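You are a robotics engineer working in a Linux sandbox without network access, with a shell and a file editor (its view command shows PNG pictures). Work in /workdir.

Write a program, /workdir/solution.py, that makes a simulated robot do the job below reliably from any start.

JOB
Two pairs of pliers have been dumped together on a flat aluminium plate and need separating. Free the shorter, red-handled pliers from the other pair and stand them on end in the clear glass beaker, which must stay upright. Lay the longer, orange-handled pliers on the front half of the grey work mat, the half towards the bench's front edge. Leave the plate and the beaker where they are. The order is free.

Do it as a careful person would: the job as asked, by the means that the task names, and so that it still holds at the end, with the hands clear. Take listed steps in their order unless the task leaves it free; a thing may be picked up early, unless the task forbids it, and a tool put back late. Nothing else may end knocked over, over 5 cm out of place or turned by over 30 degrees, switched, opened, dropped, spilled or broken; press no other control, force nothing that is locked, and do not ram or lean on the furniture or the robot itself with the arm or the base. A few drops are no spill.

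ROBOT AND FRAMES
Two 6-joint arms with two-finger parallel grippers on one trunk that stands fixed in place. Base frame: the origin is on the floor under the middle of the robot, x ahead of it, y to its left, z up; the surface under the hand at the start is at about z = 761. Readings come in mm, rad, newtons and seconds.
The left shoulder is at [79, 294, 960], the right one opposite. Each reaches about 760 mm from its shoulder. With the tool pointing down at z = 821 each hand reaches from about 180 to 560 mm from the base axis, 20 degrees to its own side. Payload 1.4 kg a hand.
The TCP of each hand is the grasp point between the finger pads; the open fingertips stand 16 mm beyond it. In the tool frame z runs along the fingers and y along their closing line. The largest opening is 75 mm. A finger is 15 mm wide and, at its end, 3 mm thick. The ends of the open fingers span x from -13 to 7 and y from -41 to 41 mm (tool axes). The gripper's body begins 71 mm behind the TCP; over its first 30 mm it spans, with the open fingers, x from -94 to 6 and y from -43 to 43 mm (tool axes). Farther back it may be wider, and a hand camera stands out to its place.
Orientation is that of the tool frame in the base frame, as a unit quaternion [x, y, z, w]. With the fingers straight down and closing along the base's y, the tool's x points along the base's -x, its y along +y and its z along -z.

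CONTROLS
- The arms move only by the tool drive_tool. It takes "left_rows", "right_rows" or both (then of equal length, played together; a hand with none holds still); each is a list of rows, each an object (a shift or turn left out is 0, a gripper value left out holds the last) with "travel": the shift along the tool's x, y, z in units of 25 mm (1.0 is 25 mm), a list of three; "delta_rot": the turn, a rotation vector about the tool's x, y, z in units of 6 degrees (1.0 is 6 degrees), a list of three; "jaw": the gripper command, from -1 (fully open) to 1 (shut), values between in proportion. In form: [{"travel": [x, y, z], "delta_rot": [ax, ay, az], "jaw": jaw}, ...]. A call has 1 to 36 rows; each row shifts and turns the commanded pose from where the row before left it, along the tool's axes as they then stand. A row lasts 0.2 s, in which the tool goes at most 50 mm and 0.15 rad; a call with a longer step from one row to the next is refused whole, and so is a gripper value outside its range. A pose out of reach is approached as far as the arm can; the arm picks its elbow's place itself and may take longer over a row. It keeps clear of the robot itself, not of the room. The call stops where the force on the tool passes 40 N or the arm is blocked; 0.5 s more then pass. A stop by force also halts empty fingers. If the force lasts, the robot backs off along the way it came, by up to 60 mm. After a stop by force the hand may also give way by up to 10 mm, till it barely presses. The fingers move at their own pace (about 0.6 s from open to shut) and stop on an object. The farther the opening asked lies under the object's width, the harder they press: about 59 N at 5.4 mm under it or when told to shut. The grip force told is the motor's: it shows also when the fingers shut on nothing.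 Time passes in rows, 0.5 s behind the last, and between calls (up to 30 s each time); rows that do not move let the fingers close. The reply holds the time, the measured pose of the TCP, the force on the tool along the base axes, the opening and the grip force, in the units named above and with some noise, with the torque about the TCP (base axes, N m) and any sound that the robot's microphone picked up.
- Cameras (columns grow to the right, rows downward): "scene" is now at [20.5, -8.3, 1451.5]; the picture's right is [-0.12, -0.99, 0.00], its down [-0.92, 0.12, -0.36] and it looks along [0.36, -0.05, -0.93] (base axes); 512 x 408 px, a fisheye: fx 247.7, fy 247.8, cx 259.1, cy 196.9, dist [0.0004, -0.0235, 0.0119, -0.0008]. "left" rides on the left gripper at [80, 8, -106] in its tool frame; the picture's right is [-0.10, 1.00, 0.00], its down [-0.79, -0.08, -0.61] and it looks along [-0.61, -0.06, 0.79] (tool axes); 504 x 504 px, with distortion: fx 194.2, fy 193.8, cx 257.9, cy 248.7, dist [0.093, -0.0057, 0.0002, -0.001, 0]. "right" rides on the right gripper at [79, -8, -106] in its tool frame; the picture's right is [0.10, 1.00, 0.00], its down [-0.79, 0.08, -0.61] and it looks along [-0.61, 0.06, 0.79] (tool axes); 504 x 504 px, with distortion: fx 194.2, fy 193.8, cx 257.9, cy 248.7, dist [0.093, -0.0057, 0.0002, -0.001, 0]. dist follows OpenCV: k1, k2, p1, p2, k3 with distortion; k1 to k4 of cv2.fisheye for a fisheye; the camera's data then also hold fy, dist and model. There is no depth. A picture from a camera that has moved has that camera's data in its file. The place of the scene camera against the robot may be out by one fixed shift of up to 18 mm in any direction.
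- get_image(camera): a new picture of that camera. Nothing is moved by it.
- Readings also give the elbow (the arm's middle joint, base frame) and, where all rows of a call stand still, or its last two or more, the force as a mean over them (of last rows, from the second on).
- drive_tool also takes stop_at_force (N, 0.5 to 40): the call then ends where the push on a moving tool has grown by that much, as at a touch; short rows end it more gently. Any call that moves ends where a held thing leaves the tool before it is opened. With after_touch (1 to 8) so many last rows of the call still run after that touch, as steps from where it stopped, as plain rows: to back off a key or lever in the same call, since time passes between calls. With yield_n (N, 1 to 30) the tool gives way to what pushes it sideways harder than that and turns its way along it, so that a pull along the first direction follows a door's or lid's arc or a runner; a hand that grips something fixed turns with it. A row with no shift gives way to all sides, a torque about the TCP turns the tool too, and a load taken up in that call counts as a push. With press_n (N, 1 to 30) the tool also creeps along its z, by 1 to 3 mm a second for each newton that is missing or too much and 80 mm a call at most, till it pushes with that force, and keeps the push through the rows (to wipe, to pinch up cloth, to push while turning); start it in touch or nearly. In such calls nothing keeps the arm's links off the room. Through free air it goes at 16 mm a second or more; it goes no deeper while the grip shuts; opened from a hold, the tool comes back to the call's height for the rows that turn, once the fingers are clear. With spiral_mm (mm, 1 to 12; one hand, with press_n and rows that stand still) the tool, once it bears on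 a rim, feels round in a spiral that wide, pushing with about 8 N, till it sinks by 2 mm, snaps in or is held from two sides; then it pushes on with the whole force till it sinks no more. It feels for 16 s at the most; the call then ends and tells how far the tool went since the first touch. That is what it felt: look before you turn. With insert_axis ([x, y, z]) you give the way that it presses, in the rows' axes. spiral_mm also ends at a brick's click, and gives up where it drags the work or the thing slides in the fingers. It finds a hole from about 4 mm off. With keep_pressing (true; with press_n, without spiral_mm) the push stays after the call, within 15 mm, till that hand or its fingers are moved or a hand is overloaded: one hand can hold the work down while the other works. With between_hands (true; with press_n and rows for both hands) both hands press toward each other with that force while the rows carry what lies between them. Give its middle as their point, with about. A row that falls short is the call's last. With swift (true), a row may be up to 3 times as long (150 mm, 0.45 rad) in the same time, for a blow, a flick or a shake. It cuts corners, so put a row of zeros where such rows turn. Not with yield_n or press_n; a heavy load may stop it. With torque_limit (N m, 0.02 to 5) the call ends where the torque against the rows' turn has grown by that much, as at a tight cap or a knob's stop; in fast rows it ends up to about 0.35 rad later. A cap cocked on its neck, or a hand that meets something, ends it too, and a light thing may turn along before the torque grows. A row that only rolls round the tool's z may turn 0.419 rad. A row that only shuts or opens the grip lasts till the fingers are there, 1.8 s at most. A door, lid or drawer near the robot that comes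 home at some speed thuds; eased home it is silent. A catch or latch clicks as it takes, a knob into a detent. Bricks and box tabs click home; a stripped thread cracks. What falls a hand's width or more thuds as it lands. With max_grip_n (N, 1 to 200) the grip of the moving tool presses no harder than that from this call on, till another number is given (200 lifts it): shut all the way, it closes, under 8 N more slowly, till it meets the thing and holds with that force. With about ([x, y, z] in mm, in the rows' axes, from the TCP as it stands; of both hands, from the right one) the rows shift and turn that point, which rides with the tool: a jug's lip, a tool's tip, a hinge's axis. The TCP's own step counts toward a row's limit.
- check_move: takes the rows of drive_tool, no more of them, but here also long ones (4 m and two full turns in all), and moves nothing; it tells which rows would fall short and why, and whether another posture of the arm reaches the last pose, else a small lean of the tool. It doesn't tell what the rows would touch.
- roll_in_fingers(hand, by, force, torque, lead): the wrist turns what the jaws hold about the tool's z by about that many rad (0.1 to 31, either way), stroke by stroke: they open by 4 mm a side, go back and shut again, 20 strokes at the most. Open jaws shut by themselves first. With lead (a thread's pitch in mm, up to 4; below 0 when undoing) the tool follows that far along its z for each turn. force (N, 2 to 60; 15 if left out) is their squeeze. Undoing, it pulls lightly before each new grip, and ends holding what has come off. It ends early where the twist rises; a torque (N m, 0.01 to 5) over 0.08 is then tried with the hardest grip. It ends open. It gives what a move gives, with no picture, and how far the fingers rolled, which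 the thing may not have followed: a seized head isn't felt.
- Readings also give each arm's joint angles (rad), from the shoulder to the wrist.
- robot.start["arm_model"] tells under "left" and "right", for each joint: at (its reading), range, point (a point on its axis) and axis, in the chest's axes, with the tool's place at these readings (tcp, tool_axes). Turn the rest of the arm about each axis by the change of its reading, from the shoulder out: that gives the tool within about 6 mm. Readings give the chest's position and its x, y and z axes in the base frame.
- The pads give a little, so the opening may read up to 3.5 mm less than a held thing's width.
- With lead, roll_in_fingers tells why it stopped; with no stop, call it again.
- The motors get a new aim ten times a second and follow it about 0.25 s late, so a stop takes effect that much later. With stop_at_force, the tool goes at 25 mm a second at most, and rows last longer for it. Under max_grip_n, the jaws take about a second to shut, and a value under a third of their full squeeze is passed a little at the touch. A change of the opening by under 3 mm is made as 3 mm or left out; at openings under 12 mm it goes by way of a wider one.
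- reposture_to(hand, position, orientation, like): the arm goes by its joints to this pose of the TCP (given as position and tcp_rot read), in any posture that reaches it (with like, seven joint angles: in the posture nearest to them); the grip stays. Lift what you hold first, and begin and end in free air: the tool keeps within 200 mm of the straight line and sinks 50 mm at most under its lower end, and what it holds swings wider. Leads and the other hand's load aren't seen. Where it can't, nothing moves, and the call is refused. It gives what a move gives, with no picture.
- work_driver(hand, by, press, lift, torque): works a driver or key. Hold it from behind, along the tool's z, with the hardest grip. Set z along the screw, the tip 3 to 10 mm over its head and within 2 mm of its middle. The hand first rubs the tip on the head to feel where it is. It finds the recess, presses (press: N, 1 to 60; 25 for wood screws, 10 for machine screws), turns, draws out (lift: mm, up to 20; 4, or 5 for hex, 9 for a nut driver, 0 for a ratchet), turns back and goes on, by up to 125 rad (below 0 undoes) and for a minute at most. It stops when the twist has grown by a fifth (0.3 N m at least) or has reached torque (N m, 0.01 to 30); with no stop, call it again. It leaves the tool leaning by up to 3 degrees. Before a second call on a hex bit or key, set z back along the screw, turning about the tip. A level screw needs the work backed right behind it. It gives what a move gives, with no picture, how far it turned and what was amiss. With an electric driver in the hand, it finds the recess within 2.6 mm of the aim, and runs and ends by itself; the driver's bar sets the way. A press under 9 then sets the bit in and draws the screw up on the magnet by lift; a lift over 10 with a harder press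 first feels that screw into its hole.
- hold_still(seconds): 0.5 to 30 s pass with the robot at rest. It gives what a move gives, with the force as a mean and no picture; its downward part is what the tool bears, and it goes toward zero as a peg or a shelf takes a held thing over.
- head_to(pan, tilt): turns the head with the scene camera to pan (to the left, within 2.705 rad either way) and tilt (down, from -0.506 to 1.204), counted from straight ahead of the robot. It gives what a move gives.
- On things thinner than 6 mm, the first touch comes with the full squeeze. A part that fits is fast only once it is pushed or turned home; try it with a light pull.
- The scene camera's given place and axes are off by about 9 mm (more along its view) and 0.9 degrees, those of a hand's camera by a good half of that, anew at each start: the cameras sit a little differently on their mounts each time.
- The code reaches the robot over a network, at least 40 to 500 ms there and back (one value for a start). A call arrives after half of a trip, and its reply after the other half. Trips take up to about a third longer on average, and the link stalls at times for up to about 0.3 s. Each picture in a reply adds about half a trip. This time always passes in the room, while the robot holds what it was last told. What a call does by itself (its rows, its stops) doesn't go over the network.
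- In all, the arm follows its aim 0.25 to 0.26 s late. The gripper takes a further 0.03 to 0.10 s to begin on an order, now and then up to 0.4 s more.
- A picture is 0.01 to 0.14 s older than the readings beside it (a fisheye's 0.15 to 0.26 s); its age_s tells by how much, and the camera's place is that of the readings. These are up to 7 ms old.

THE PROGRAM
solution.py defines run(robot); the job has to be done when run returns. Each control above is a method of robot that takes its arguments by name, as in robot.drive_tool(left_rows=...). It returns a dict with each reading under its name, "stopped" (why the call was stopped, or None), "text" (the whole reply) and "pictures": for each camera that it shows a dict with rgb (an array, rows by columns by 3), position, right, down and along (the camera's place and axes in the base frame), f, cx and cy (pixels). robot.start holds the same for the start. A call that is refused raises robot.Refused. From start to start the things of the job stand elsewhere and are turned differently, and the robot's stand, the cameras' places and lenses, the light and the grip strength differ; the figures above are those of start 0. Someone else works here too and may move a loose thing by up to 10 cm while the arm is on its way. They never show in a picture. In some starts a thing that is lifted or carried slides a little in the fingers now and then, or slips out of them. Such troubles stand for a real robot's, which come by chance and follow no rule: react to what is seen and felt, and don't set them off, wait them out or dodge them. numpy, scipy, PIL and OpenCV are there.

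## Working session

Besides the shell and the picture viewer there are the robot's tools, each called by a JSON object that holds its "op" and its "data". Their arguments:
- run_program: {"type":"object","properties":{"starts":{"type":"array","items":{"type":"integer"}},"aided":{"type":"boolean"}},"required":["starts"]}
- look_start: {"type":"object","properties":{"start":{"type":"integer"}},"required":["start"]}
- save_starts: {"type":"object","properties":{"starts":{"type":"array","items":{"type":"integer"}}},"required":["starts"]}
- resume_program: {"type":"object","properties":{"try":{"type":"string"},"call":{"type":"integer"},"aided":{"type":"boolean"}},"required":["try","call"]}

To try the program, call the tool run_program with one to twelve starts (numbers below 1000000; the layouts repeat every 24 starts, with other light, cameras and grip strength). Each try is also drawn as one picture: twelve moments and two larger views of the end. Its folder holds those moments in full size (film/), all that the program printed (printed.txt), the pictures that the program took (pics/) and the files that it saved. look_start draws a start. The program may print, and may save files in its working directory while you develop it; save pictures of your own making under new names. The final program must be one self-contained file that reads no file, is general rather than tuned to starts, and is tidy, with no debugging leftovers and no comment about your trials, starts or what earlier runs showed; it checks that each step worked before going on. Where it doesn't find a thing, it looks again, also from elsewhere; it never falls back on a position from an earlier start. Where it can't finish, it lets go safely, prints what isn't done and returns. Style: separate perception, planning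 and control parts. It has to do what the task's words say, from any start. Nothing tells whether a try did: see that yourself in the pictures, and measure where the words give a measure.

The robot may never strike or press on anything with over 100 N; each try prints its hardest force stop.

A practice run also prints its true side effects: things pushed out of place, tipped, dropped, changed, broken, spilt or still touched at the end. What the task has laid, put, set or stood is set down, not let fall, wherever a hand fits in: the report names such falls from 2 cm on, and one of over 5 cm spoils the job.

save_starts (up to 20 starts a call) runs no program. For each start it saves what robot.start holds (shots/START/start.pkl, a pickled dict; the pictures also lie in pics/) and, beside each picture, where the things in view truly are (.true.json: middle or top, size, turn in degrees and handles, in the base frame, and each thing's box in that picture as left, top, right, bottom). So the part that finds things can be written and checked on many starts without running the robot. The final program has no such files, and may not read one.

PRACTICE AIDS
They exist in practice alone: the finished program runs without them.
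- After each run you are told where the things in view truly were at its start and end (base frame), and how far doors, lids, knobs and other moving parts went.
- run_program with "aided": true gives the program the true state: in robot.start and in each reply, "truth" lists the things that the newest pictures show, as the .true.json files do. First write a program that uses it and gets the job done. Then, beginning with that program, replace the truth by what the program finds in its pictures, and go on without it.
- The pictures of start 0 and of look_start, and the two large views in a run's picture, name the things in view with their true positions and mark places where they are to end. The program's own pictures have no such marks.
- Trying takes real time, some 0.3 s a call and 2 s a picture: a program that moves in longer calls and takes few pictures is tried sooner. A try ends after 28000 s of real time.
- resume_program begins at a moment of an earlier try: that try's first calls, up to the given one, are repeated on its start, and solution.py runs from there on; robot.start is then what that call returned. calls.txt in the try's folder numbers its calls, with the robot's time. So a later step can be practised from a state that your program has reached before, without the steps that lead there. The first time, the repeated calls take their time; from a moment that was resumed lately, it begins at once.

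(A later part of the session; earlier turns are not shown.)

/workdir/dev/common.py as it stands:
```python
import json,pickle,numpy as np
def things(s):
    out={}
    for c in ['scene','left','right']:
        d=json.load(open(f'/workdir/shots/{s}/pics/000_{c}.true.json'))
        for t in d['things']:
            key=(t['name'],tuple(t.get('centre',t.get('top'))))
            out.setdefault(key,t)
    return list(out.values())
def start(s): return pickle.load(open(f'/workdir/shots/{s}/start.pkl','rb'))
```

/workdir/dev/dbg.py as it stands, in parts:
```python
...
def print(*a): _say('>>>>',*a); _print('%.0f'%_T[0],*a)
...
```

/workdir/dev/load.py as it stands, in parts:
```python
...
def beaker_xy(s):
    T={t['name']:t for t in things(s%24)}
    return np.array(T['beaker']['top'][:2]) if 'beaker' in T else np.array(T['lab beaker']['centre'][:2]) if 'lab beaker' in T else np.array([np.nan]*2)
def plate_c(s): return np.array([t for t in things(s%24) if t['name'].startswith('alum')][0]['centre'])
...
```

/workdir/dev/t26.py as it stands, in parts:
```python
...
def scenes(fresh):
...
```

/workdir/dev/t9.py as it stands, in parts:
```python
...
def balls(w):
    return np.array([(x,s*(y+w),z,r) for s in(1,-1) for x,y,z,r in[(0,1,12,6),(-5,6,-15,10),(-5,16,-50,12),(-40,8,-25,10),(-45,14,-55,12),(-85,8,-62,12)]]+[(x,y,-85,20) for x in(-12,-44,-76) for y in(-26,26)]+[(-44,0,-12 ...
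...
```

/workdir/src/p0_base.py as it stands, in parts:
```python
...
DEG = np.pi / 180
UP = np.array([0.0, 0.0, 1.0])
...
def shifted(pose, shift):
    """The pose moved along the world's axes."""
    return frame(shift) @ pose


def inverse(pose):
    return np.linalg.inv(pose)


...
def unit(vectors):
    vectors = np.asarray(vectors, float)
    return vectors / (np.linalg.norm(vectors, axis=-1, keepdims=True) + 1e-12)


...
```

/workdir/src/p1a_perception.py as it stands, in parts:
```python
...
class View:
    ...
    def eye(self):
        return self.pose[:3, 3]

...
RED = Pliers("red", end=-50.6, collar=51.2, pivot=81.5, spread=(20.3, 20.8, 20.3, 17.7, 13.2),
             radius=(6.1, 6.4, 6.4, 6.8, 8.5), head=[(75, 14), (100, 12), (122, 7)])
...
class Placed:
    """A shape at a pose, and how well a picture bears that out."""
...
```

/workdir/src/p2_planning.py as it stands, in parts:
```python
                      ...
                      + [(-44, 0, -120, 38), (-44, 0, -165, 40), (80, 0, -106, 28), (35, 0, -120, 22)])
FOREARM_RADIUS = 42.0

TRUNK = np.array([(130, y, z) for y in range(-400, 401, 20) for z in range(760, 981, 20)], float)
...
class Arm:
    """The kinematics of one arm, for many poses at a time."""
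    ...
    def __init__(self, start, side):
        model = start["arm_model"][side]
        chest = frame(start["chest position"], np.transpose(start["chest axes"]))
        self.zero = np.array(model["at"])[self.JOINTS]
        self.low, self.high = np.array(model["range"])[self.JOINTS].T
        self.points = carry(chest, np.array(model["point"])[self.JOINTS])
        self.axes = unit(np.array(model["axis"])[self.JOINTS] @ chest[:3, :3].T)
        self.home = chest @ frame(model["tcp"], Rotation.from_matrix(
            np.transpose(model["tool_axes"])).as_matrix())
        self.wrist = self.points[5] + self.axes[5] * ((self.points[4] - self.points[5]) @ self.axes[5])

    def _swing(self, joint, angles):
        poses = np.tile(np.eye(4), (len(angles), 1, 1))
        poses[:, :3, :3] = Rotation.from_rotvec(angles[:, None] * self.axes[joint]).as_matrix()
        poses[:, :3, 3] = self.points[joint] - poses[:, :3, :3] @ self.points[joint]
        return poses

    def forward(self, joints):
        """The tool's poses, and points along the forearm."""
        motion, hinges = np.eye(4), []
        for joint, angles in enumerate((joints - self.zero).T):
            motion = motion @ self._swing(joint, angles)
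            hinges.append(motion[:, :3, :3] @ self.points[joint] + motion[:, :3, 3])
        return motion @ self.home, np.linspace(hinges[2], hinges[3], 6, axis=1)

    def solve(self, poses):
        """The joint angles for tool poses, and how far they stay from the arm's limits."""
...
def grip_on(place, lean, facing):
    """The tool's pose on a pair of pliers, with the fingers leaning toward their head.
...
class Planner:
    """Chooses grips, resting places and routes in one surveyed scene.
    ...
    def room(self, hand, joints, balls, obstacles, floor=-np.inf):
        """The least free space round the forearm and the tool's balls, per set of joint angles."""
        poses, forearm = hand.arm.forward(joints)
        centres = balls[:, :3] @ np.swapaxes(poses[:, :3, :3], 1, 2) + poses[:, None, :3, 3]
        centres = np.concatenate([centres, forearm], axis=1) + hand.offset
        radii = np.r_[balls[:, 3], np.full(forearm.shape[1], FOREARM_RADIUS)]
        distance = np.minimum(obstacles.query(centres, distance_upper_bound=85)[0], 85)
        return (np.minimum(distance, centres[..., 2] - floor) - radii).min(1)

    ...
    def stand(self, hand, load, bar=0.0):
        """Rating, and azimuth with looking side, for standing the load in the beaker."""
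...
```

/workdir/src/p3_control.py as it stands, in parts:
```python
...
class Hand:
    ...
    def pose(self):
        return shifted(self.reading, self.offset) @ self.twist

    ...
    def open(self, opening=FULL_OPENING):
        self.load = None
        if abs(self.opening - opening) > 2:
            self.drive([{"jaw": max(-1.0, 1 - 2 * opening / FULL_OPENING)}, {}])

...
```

View /workdir/start0/pics/000_scene.png

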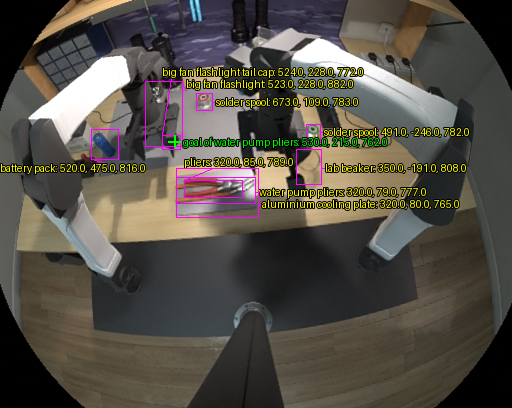

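```bash
cd /workdir && cat dev/t29.py dev/t26.py dev/t27.py dev/load.py; python - <<'E'
import json,glob
for s in range(24):
    t=json.load(open(f'shots/{s}/pics/000_scene.true.json')) if glob.glob(f'shots/{s}/pics/000_scene.true.json') else None
    if s==0: print(str(t)[:600])
E
```

```text
from show import *
import common
st=common.start(1); arm=Arm(st,'left'); print(arm.zero,'\n',arm.points,'\n',arm.axes.round(2),'\nwrist',arm.wrist,'tcp',arm.home[:3,3],'\n',arm.low,arm.high)
def links(arm,q):
    m=np.eye(4); out=[]
    for j,a in enumerate(q-arm.zero): m=m@arm._swing(j,np.array([a]))[0]; out.append(m)
    return out
def pic(r,cam,side,start,zoom=3.2,half=60):
    v=View(r['pictures'][cam]); arm=Arm(start,side); T=toolpose(r,side); q=arm.solve(T[None])[0]; M=links(arm,q[0])
    w=carry(M[4],arm.wrist); c=v.project(w).astype(int); o=c-half
    im=cv2.getRectSubPix((255*(v.rgb/255.)**.55).astype(np.uint8),(2*half+1,2*half+1),tuple(map(float,c))); im=cv2.resize(im,None,fx=zoom,fy=zoom,interpolation=cv2.INTER_CUBIC)
    px=lambda p:((v.project(p)-o+.5)*zoom).astype(np.int32)
    if hasattr(arm,'balls'):
        P,C=arm.forward(q); B=hand_balls(None); C=np.vstack([carry(T,B[:,:3]),C[0]]); R=np.r_[B[:,3],arm.radii]
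        for c,rad in zip(C,R):
            d=unit(c-v.eye); a=unit(np.cross(d,UP+.01)); b=np.cross(d,a); t=np.linspace(0,2*np.pi,40)[:,None]
            cv2.polylines(im,[px(c+rad*(a*np.cos(t)+b*np.sin(t)))],True,(0,255,0),1)
        return im
    hinge=carry(M[3],arm.points[3]); ya=M[3][:3,:3]@arm.axes[4]; pa=M[3][:3,:3]@arm.axes[3]
    for p,d,col in((w,ya,(255,0,0)),(hinge,pa,(0,255,255))):
        for k in range(-80,81,20): cv2.circle(im,tuple(px(p+k*d)),4 if k==0 else 2,col if k>=0 else (255,255,0),-1)
    cv2.polylines(im,[px(np.array([carry(M[2],arm.points[2]),hinge,w,T[:3,3]]))],False,(0,255,0),1)
    return im
ims=[]
for s in (1,2,5):
    st=common.start(s); ims+=[pic(st,'scene',side,st) for side in('left','right')]
for n in ('0','1','9'):
    n,lg=next(logs('006_start'+n)); ims.append(pic([r for k,r in lg['log'] if k=='scene'][-1],'scene','left',lg['start']))
ims.append(pic(lg['log'][0][1],'scene','right',lg['start'],4.8,40))
sheet(ims,4)
# planner top views on the recorded scenes
from show import *
import types,time,sys,os
def scenes(fresh):
    if not fresh and os.path.exists('scenes2.pkl'): raw=pickle.load(open('scenes2.pkl','rb'))
    else:
        raw={}
        for name,lg in logs('006_*'):
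            sc=read_scene(View(parked(lg))); st={k:lg['start'][k] for k in('arm_model','chest position','chest axes')}
            raw[num(name)]=(dict(vars(sc),lying={k.cue:(p.pose,p.splay) for k,p in sc.lying.items()}),st)
        pickle.dump(raw,open('scenes2.pkl','wb'))
    for n,(d,st) in sorted(raw.items()):
        sc=Scene(**dict(d,lying={SH[k]:Placed(SH[k],*p) for k,p in d['lying'].items()})); off=sc.plate[:3,3]-plate_c(n); off[2]=0
        yield n,sc,[types.SimpleNamespace(arm=Arm(st,s),offset=off,side=s,load=None) for s in('left','right')]
def desc(g): return (round(g[0,3]),int(np.sign(g[0,0])),round(np.degrees(np.arcsin(g[0,2]))))
if __name__=='__main__':
    ims=[]
    for n,sc,hands in scenes(len(sys.argv)>1):
        P=Planner(sc); t=time.process_time()
        b,h,g=P.best_grip(hands,sc.lying[ORANGE],P.finish); spot=P.lay(h,Placed(ORANGE,inverse(g)),P.mat_spots)[1]
        rel=inverse(sc.mat)@spot
        print(n,plate_c(n)[:2],'%.2f'%b,'best spot %.2f'%P.mat_spots[1].max(),h.side,desc(g),carry(rel,(41,0,0))[:2]+[610,215.6],round(yaw_of(rel)/DEG),'%.1fs'%(time.process_time()-t))
        im=np.full((230,500,3),255,np.uint8); px=lambda p:[(int(190-q[1]*.95+20),int(35-q[0]*.95)) for q in carry(inverse(sc.mat),p)]
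        for p in px(carry(sc.mat,MAT.points)): cv2.circle(im,p,1,(0,0,0),-1)
        for q,p in sorted(zip(sc.clutter[:,2],px(sc.clutter)),reverse=True): cv2.circle(im,p,2,(0,0,255) if q<770 else (190,190,190),-1)
        cv2.line(im,(0,35),(500,35),(0,200,0))
        for p in px(Placed(ORANGE,spot).footprint): cv2.circle(im,p,2,(255,120,0),-1)
        for p,r in zip(px(carry(spot@g,hand_balls(None)[:,:3])),hand_balls(None)[:,3]): cv2.circle(im,p,int(r),(200,0,200),1)
        cv2.putText(im,'%d %.2f'%(n,b),(4,16),0,.6,(0,0,0),2); ims.append(im)
    sheet(ims,3)
from t26 import *
for n,sc,hands in scenes(0):
    P=Planner(sc); t=time.process_time()
    b,h,g=P.best_grip(hands,sc.lying[RED],P.finish); c,h2,g2=P.best_grip(hands,sc.lying[RED],P.put_aside); s=P.lay(h2,Placed(RED,inverse(g2)),P.bench_spots[RED])[1]
    d,h3,g3=P.best_grip(hands,Placed(RED,s),P.finish)
    print(n,'%.2f'%b,h.side,desc(g),'aside %.2f'%c,s[:2,3],round(yaw_of(s)/DEG),'then %.2f'%d,'orange aside %.2f'%P.best_grip(hands,sc.lying[ORANGE],P.put_aside)[0],'%.0fs'%(time.process_time()-t))
import pickle,glob,numpy as np
np.set_printoptions(precision=1,suppress=True,linewidth=200)
exec(''.join(open(f).read() for f in sorted(glob.glob('/workdir/src/p*.py'))))
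def truth(r):
    t=r['truth']; return {x['name']:x for x in (t['things'] if isinstance(t,dict) else t)}
def toolpose(r,h): return frame(r[h+'_position'],Rotation.from_quat(r[h+'_tcp_rot']).as_matrix())
def logs(pat): 
    for f in sorted(glob.glob(f'/workdir/runs/{pat}/log.pkl')): yield f.split('/')[-2],pickle.load(open(f,'rb'))
def draw(v,items,zoom=1,box=None):
    im=v.rgb if box is None else v.rgb[box[1]:box[3],box[0]:box[2]]; o=np.array(box[:2] if box else (0,0))
    im=cv2.resize(im,None,fx=zoom,fy=zoom,interpolation=cv2.INTER_CUBIC)
    for sh,pose in items:
        for p in (v.project(carry(pose,sh.outline(carry(inverse(pose),v.eye))[0]))-o+.5)*zoom-.5: cv2.circle(im,tuple(int(a) for a in np.round(p)),0 if zoom<2 else 1,(0,255,0),-1)
    return im
def sheet(ims,cols,out='/workdir/dev/a.png'):
    from PIL import Image
    h=max(i.shape[0] for i in ims); w=max(i.shape[1] for i in ims)
    ims=[np.pad(i,((0,h-i.shape[0]),(0,w-i.shape[1]),(0,0))) for i in ims]; ims+=[ims[0]*0]*(-len(ims)%cols)
    Image.fromarray(np.vstack([np.hstack(ims[i:i+cols]) for i in range(0,len(ims),cols)])).save(out)
def ypr(T): return Rotation.from_matrix(T[:3,:3]).as_euler('ZYX',degrees=True)
from common import things
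def beaker_xy(s):
    T={t['name']:t for t in things(s%24)}
    return np.array(T['beaker']['top'][:2]) if 'beaker' in T else np.array(T['lab beaker']['centre'][:2]) if 'lab beaker' in T else np.array([np.nan]*2)
def plate_c(s): return np.array([t for t in things(s%24) if t['name'].startswith('alum')][0]['centre'])
def num(n): return int(n.split('start')[1])
def parked(lg):
    r=lg['log'][0][1]; return r['pictures']['scene'] if 'pictures' in r else r['pic']
{'time_s': 0.0, 'things': [{'name': 'pliers', 'centre': [320.0, 85.0, 789.0], 'size': [173.0, 40.0, 16.0], 'yaw': -91.0, 'tilt': 8, 'foot_top_z': [776.0, 802.0], 'handles': [[329.0, 125.0, 789.0]], 'box': [184, 180, 242, 197]}, {'name': 'water pump pliers', 'centre': [320.0, 79.0, 777.0], 'size': [243.0, 58.0, 17.0], 'yaw': -90.0, 'tilt': 1, 'foot_top_z': [767.0, 786.0], 'handles': [[320.0, 135.0, 776.0]], 'box': [176, 177, 255, 203]}, {'name': 'grey work mat', 'top': [530.0, 215.0, 762.0], 'size': [540.0, 190.0], 'yaw': -90.0}, {'name': 'big fan flashlight button', 'centre': [490.0, 238.0, 91
```

```bash
cd /workdir/dev && python - <<'E'
from load import *
import common
print([(s,plate_c(s)[:2].astype(int).tolist(),beaker_xy(s).astype(int).tolist()) for s in range(24)])
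st=common.start(1)
for side in('left','right'):
    arm=Arm(st,side); print(side,'zero',arm.zero.round(2).tolist(),'\n',arm.points,'\n',arm.axes.round(2).tolist(),'\nwrist',arm.wrist,'tcp',arm.home[:3,3],'\n',arm.low.round(2).tolist(),arm.high.round(2).tolist())
E
```

```text
[(0, [320, 80], [350, -191]), (1, [420, 30], [321, -173]), (2, [320, 130], [383, -226]), (3, [320, 130], [317, -147]), (4, [370, 30], [412, -258]), (5, [370, 80], [338, -135]), (6, [370, 80], [293, -127]), (7, [320, 30], [271, -194]), (8, [370, 30], [381, -206]), (9, [370, 130], [305, -120]), (10, [370, 80], [400, -258]), (11, [420, 130], [446, -98]), (12, [420, 80], [326, -238]), (13, [370, 80], [356, -254]), (14, [320, 80], [348, -168]), (15, [370, 30], [353, -290]), (16, [420, 30], [444, -166]), (17, [370, 130], [349, -267]), (18, [370, 80], [338, -186]), (19, [320, 130], [291, -134]), (20, [370, 30], [289, -189]), (21, [370, 80], [407, -186]), (22, [420, 30], [333, -209]), (23, [420, 30], [395, -165])]
left zero [0.56, 0.31, 1.56, 1.29, 1.57, 0.56] 
 [[  60.   300.   919.1]
 [  76.9  289.3  960. ]
 [ 145.2  246.2 1211.3]
 [ 358.1  111.6 1197.4]
 [ 390.8   91.  1122.9]
 [ 357.   112.2 1088.1]] 
 [[0.0, 0.0, -1.0], [0.53, 0.85, 0.0], [0.53, 0.85, 0.0], [0.53, 0.85, 0.0], [0.85, -0.53, -0.01], [0.01, -0.0, 1.0]] 
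wrist [ 357.5  112.2 1123.4] tcp [311.4 112.6 957.6] 
 [-2.58, -1.54, 0.03, -1.54, 0.03, -2.06] [3.02, 2.06, 3.05, 1.54, 3.11, 2.06]
right zero [0.35, 0.34, 1.51, 1.28, 1.56, 0.35] 
 [[  59.8 -300.   919.1]
 [  78.5 -293.   960. ]
 [ 160.7 -262.6 1209. ]
 [ 397.1 -175.2 1198.5]
 [ 434.5 -161.4 1124.7]
 [ 397.5 -174.8 1089.2]] 
 [[0.0, 0.0, 1.0], [-0.35, 0.94, 0.0], [-0.35, 0.94, 0.0], [-0.35, 0.94, 0.0], [-0.94, -0.35, -0.0], [0.0, 0.01, -1.0]] 
wrist [ 397.4 -175.1 1124.5] tcp [ 353.7 -173.8  958.1] 
 [-2.58, -1.54, 0.03, -1.54, 0.03, -2.06] [3.02, 2.06, 3.05, 1.54, 3.11, 2.06]
```

```bash
cd /workdir && python - <<'E'
import re
p='src/p2_planning.py'; s=open(p).read()
s=s.replace('''FOREARM_RADIUS = 42.0
''','')
s=s.replace('''        self.wrist = self.points[5] + self.axes[5] * ((self.points[4] - self.points[5]) @ self.axes[5])
''','''        self.wrist = self.points[5] + self.axes[5] * ((self.points[4] - self.points[5]) @ self.axes[5])

        # Balls that cover the forearm and the wrist's motor, and the joint that carries each.
        elbow, hinge = self.points[2:4]
        motor = self.wrist + 55 * unit(self.points[4] - self.wrist)
        self.balls = np.vstack([np.linspace(elbow, hinge, 6), motor, motor + (hinge - self.wrist) * 0.6])
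        self.radii = np.array([45, 42, 40, 40, 40, 45, 38, 34])
        self.carriers = [2] * 6 + [3] * 2
''')
s=s.replace('''        """The tool's poses, and points along the forearm."""
        motion, hinges = np.eye(4), []
        for joint, angles in enumerate((joints - self.zero).T):
            motion = motion @ self._swing(joint, angles)
            hinges.append(motion[:, :3, :3] @ self.points[joint] + motion[:, :3, 3])
        return motion @ self.home, np.linspace(hinges[2], hinges[3], 6, axis=1)
''','''        """The tool's poses, and the centres of the arm's balls."""
        swings = (self._swing(joint, angles) for joint, angles in enumerate((joints - self.zero).T))
        motions = list(itertools.accumulate(swings, np.matmul))
        centres = [motions[joint][:, :3, :3] @ ball + motions[joint][:, :3, 3]
                   for joint, ball in zip(self.carriers, self.balls)]
        return motions[-1] @ self.home, np.stack(centres, axis=1)
''')
s=s.replace('''        """The least free space round the forearm and the tool's balls, per set of joint angles."""
        poses, forearm = hand.arm.forward(joints)''','''        """The least free space round the arm's and the tool's balls, per set of joint angles."""
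        poses, on_arm = hand.arm.forward(joints)''')
s=s.replace('''np.concatenate([centres, forearm], axis=1)''','''np.concatenate([centres, on_arm], axis=1)''')
s=s.replace('''np.r_[balls[:, 3], np.full(forearm.shape[1], FOREARM_RADIUS)]''','''np.r_[balls[:, 3], hand.arm.radii]''')
open(p,'w').write(s)
E
cd dev && python t29.py >/dev/null
```

```text
(no output)
```

View /workdir/dev/a.png

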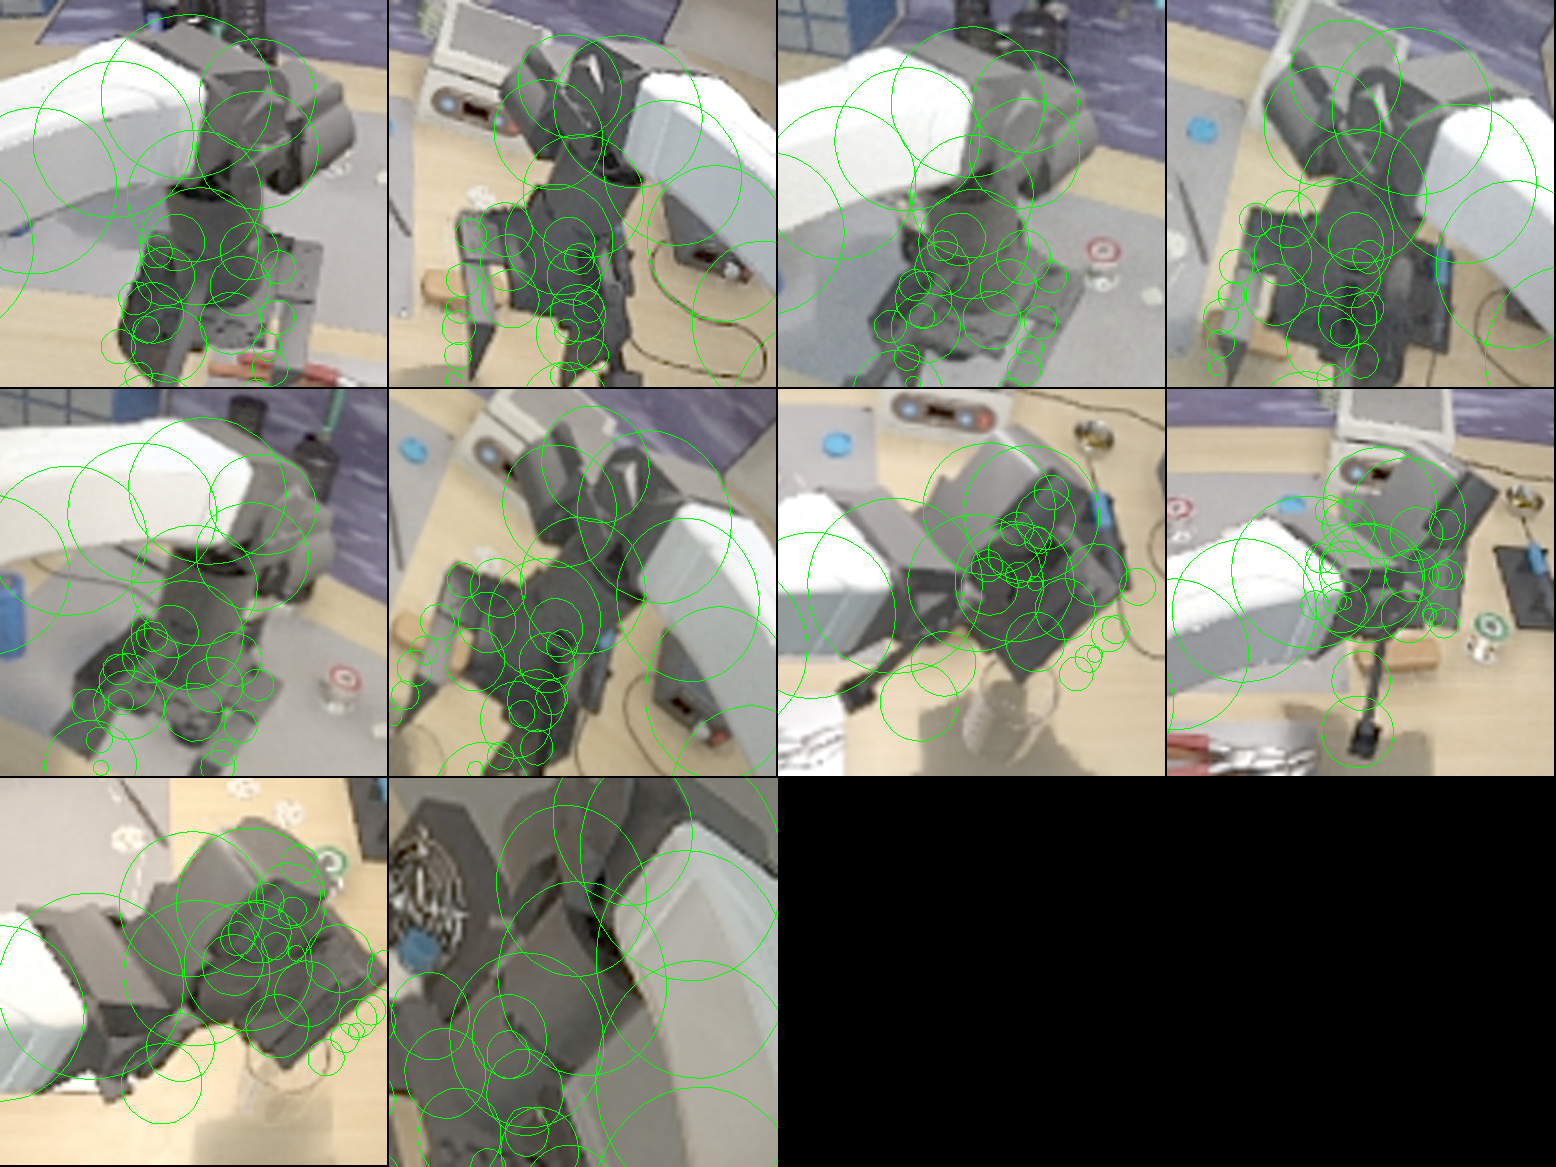

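```bash
cd /workdir && sed -i 's/motor = self.wrist + 55 \* unit/motor = self.wrist + 60 * unit/; s/\[45, 42, 40, 40, 40, 45, 38, 34\]/[45, 42, 40, 40, 40, 45, 40, 34]/' src/p2_planning.py && cd dev && python t26.py && python t27.py
```

```text
0 [320.  80.] 0.59 best spot 0.89 left (75, -1, 33) [522.2  91.1] 60 1.5s
1 [420.  30.] 0.44 best spot 0.89 left (32, -1, 33) [463.2 306.6] -88 1.2s
2 [320. 130.] 0.69 best spot 0.89 left (43, 1, 12) [473.5 108.4] 96 2.5s
4 [370.  30.] 0.46 best spot 0.83 left (78, -1, 24) [463.2  98.6] -88 1.4s
7 [320.  30.] 0.45 best spot 0.86 right (65, 1, -33) [463.2 158.6] -88 1.5s
9 [370. 130.] 0.57 best spot 0.83 left (28, 1, 0) [460.3 100.6] 92 1.5s
11 [420. 130.] 0.45 best spot 0.83 left (75, -1, 33) [463.2  94.6] -88 2.1s
15 [370.  30.] 0.52 best spot 0.83 left (78, -1, 24) [463.2  94.6] -88 1.3s
16 [420.  30.] 0.37 best spot 0.89 left (59, -1, 33) [463.2 330.6] -88 1.3s
17 [370. 130.] 0.64 best spot 0.89 left (28, 1, 0) [469.5  96.4] 96 1.5s
19 [320. 130.] 0.55 best spot 0.87 left (-2, 1, 0) [460.3 286.6] -92 3.2s
20 [370.  30.] 0.51 best spot 0.83 left (78, -1, 24) [463.2  94.6] -88 1.4s
0 1.03 left (6, 1, 30) aside 1.04 [396. 284.] -75 then 1.03 orange aside 1.01 2s
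1 0.95 left (5, -1, 20) aside 1.07 [392. 300.] -75 then 1.03 orange aside 1.03 1s
2 1.01 left (6, 1, 30) aside 1.04 [392. 312.] -75 then 1.01 orange aside 1.00 2s
4 0.60 left (-9, 1, 20) aside 1.07 [404. 284.] -90 then 1.00 orange aside 1.07 2s
7 0.60 left (-13, 1, 30) aside 1.07 [372. 296.] -75 then 1.00 orange aside 1.04 1s
9 1.01 left (6, 1, 30) aside 1.01 [340. 344.] -135 then 0.98 orange aside 0.32 2s
11 1.03 left (6, 1, 30) aside 1.07 [364. 336.] -120 then 1.01 orange aside 0.66 2s
15 0.60 left (-9, 1, 20) aside 1.07 [352. 304.] -75 then 1.01 orange aside 1.07 2s
16 0.85 left (6, 1, 30) aside 1.07 [408. 288.] -90 then 1.03 orange aside 1.04 1s
17 1.02 left (8, 1, 25) aside 1.05 [308. 340.] -120 then 1.02 orange aside 0.43 2s
19 1.03 left (6, 1, 30) aside 1.05 [352. 316.] -150 then 1.01 orange aside 0.48 3s
20 0.75 left (2, -1, 30) aside 1.07 [400. 272.] -90 then 0.95 orange aside 1.07 1s
```

View /workdir/dev/a.png

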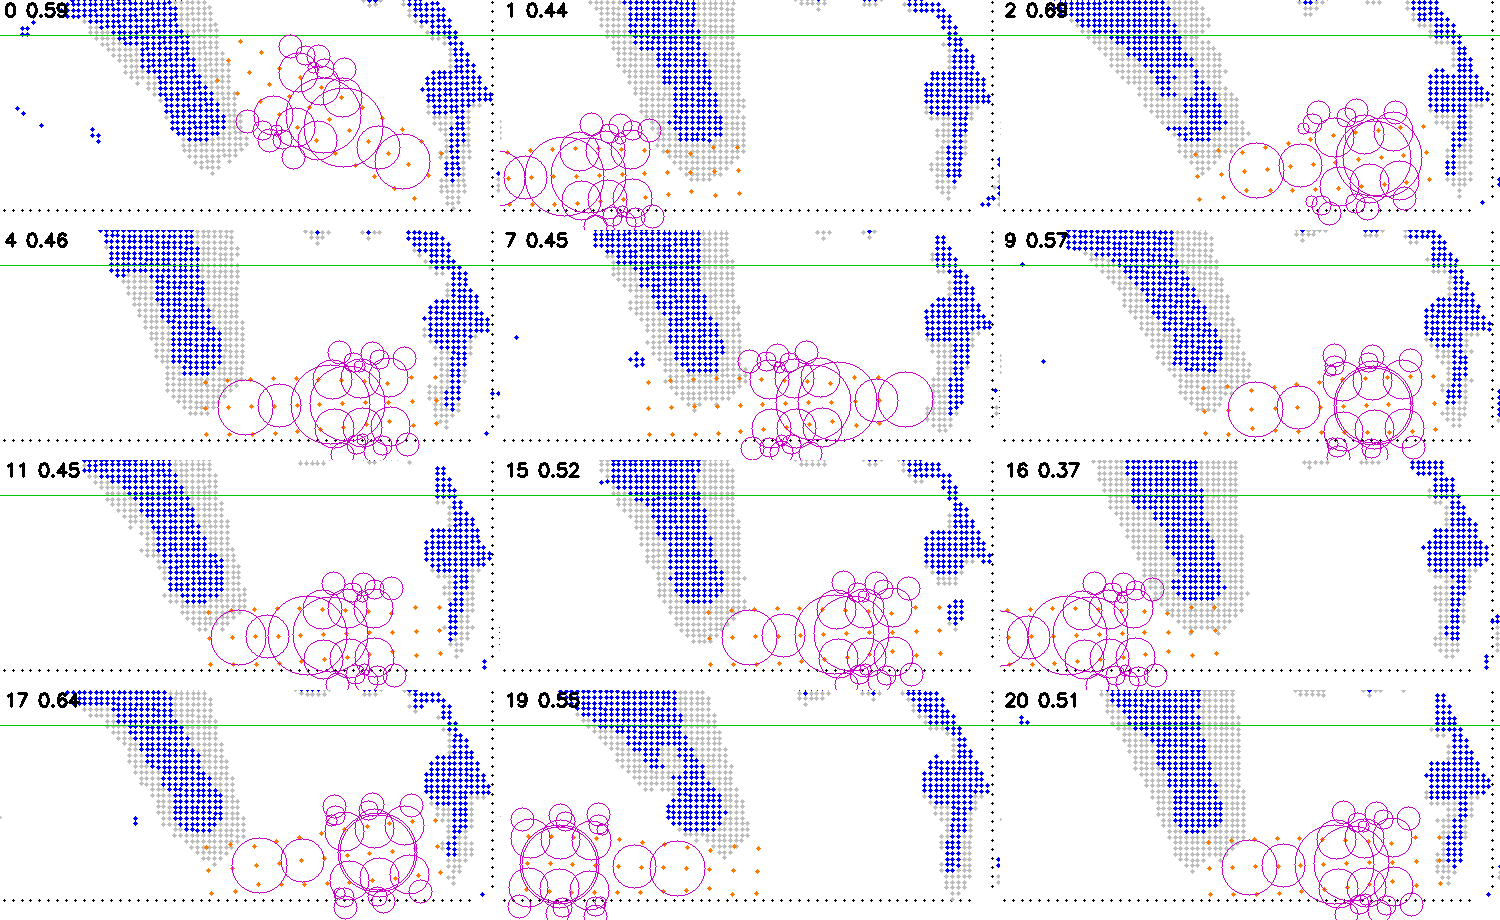

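```bash
cd /workdir/dev && cat > t30.py <<'E'
from t26 import *
np.set_printoptions(precision=2)
for n,sc,hands in scenes(0):
    P=Planner(sc); h=hands[0]; pair=sc.lying[RED]; out=[]
    for place,facing,lean in [(4,1,30),(4,1,25),(4,1,20),(-4,1,30),(4,-1,20),(4,-1,30)]:
        g=grip_on(place,lean*DEG,facing); T=pair.pose@g
        q,m=h.arm.solve(shifted(np.array([T,shifted(T,100*UP)]),-h.offset)); lim=np.minimum(q-h.arm.low,h.arm.high-q).min(0)
        out.append('%.2f(j%d) %.2f'%(m.min(),lim.argmin(),P.stand(h,Placed(RED,inverse(g)))[0]))
    print(n,plate_c(n)[:2],' | '.join(out))
E
python t30.py
```

```text
0 [320.  80.] 0.29(j5) 1.03 | 0.26(j5) 1.02 | 0.22(j5) 1.01 | 0.33(j5) 1.07 | 0.71(j3) -0.18 | 0.78(j3) -0.61
1 [420.  30.] 0.17(j5) 1.03 | 0.15(j5) 1.02 | 0.12(j5) 1.01 | 0.19(j5) 1.07 | 0.44(j3) 0.95 | 0.52(j3) 0.63
2 [320. 130.] 0.48(j5) 1.01 | 0.42(j5) 1.02 | 0.37(j5) 1.01 | 0.51(j5) 0.87 | 0.67(j3) -0.24 | 0.72(j3) -0.08
4 [370.  30.] 0.11(j5) -0.39 | 0.09(j5) 0.60 | 0.07(j5) 1.01 | 0.14(j5) -0.62 | 0.58(j3) -0.62 | 0.64(j3) -0.62
7 [320.  30.] 0.08(j5) 1.03 | 0.06(j5) 1.02 | 0.03(j5) 1.01 | 0.11(j5) 1.07 | 0.68(j3) -0.09 | 0.74(j3) -0.06
9 [370. 130.] 0.45(j5) 1.03 | 0.41(j5) 1.02 | 0.37(j5) 1.01 | 0.48(j5) 1.07 | 0.63(j3) 0.00 | 0.69(j3) 0.11
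11 [420. 130.] 0.48(j5) 1.03 | 0.44(j5) 1.02 | 0.41(j5) 1.01 | 0.50(j5) 1.07 | 0.54(j3) 0.05 | 0.58(j3) 0.64
15 [370.  30.] 0.12(j5) -0.62 | 0.10(j5) 0.65 | 0.07(j5) 1.01 | 0.15(j5) -0.62 | 0.57(j3) -0.62 | 0.64(j3) -0.62
16 [420.  30.] 0.17(j5) 1.03 | 0.15(j5) 1.02 | 0.13(j5) 1.01 | 0.19(j5) 1.02 | 0.44(j3) -0.04 | 0.51(j3) -0.10
17 [370. 130.] 0.47(j5) 0.49 | 0.43(j5) 1.02 | 0.39(j5) 1.01 | 0.50(j5) 0.15 | 0.62(j3) -0.62 | 0.67(j3) -0.34
19 [320. 130.] 0.47(j5) 1.03 | 0.42(j5) 1.02 | 0.37(j5) 1.01 | 0.50(j5) 1.07 | 0.67(j3) -0.04 | 0.72(j3) -0.09
20 [370.  30.] 0.14(j5) 1.03 | 0.12(j5) 1.02 | 0.09(j5) 1.01 | 0.16(j5) 1.07 | 0.57(j3) 0.15 | 0.63(j3) 0.75
```

```bash
cd /workdir && grep -h '!!' runs/011_*/trace.txt runs/012*/trace.txt | cut -c1-260 | sed 's/^ *[0-9.]* *//' | sed 's/[0-9.]\+/N/g' | sort | uniq -c | sort -rn | head -20; cat dev/exp_touch.py | head -60; head -30 runs/012_start0/calls.txt | cut -c1-200
```

```text
      6 !! drive_tool stopped in row N (left hand): the arm was blocked (forearm on something outside); the commanded pose is now the measured one | []
      6 !! drive_tool None | ['left hand out of reach, approached as far as the arm can: row N (row N: joint N at its end (N is at the shoulder); short by N mm and N rad)']
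      4 !! drive_tool stopped in row N (left hand): the held thing left the tool; the commanded pose is now the measured one | []
      4 !! drive_tool stopped in row N (left hand): the force on the tool passed its limit at N N (the readings are from after the stop); the commanded pose is now the measured one | []
      3 !! drive_tool stopped in row N (left hand): the held thing left the tool; the commanded pose is now the measured one | ['heard: thud']
      2 !! drive_tool None | ["left hand out of reach, approached as far as the arm can: row N (row N: the arm can't take that pose from this posture; short by N mm and N rad)"]
      1 !! drive_tool stopped in row N (right hand): the held thing left the tool; the commanded pose is now the measured one | []

def run(robot):
    np.set_printoptions(precision=1,suppress=True)
    job=Job(robot); job.survey(); h=job.hands[0]; out=open('exp.txt','w')
    def say(tag,r):
        h.note(r); extra=[l for l in r['text'].split('\n') if not l.startswith(('left_','right_','time','chest','head','left j','right j'))]
        print('%.1f'%r['time'],tag,h.reading[:3,3],'F',np.array(r['left_wrist_force']),'w',r['left_gripper_width'],r['stopped'],extra,file=out,flush=True)
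    def down(): return (h.reading[:3,:3].T@-UP).tolist()
    def rows(d,n): return [{'travel':(h.reading[:3,:3].T@np.array(d,float)/25/n).tolist()}]*n
    def rep(T): return robot.reposture_to(hand='left',position=T[:3,3].tolist(),orientation=Rotation.from_matrix(T[:3,:3]).as_quat().tolist())
    for xy,lean in(((330,260),25),((480,90),0)):
        goal=level_frame(*xy,BENCH_Z+7,-np.pi/2)@grip_on(0,lean*DEG,1); top=shifted(goal,35*UP)
        job.travel(h,shifted(goal,100*UP)); h.move(top,3); print('target',top[:3,3],'aim',h.aim[:3,3],'read',h.reading[:3,3],file=out)
        say('repost',rep(top))
        for n in (2,5):
            say('press%d'%n,robot.drive_tool(left_rows=[{}]*2,press_n=n,insert_axis=down()))
            say(' still',robot.drive_tool(left_rows=[{}]))
            say(' up30',robot.drive_tool(left_rows=rows((0,0,30),3)))
            say(' repost',rep(top))
        for n in (3,6):
            say('down10',robot.drive_tool(left_rows=rows((0,0,-10),1)))
            say('stopat%d'%n,robot.drive_tool(left_rows=rows((0,0,-45),9),stop_at_force=n))
            say(' up30',robot.drive_tool(left_rows=rows((0,0,30),3)))
            say(' repost',rep(top))
        h.aim=top; h.move(shifted(goal,100*UP),8)
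1 3.1 s drive_tool
2 7.0 s drive_tool
3 8.4 s head_to
4 8.6 s get_image
5 15.0 s drive_tool
6 17.0 s drive_tool
7 18.0 s reposture_to
8 19.1 s drive_tool
9 20.1 s drive_tool
10 21.4 s drive_tool
11 22.4 s reposture_to
12 23.6 s drive_tool
13 24.5 s drive_tool
14 25.9 s drive_tool
15 26.9 s reposture_to
16 27.8 s drive_tool
17 29.9 s drive_tool
18 31.3 s drive_tool
19 32.2 s reposture_to
20 33.2 s drive_tool
21 35.7 s drive_tool
22 37.0 s drive_tool
23 38.0 s reposture_to
24 39.9 s drive_tool
25 44.5 s drive_tool
26 46.3 s drive_tool
27 47.4 s drive_tool
28 48.4 s reposture_to
29 49.5 s drive_tool
30 50.5 s drive_toolgrep: runs/012*/trace.txt: No such file or directory
```

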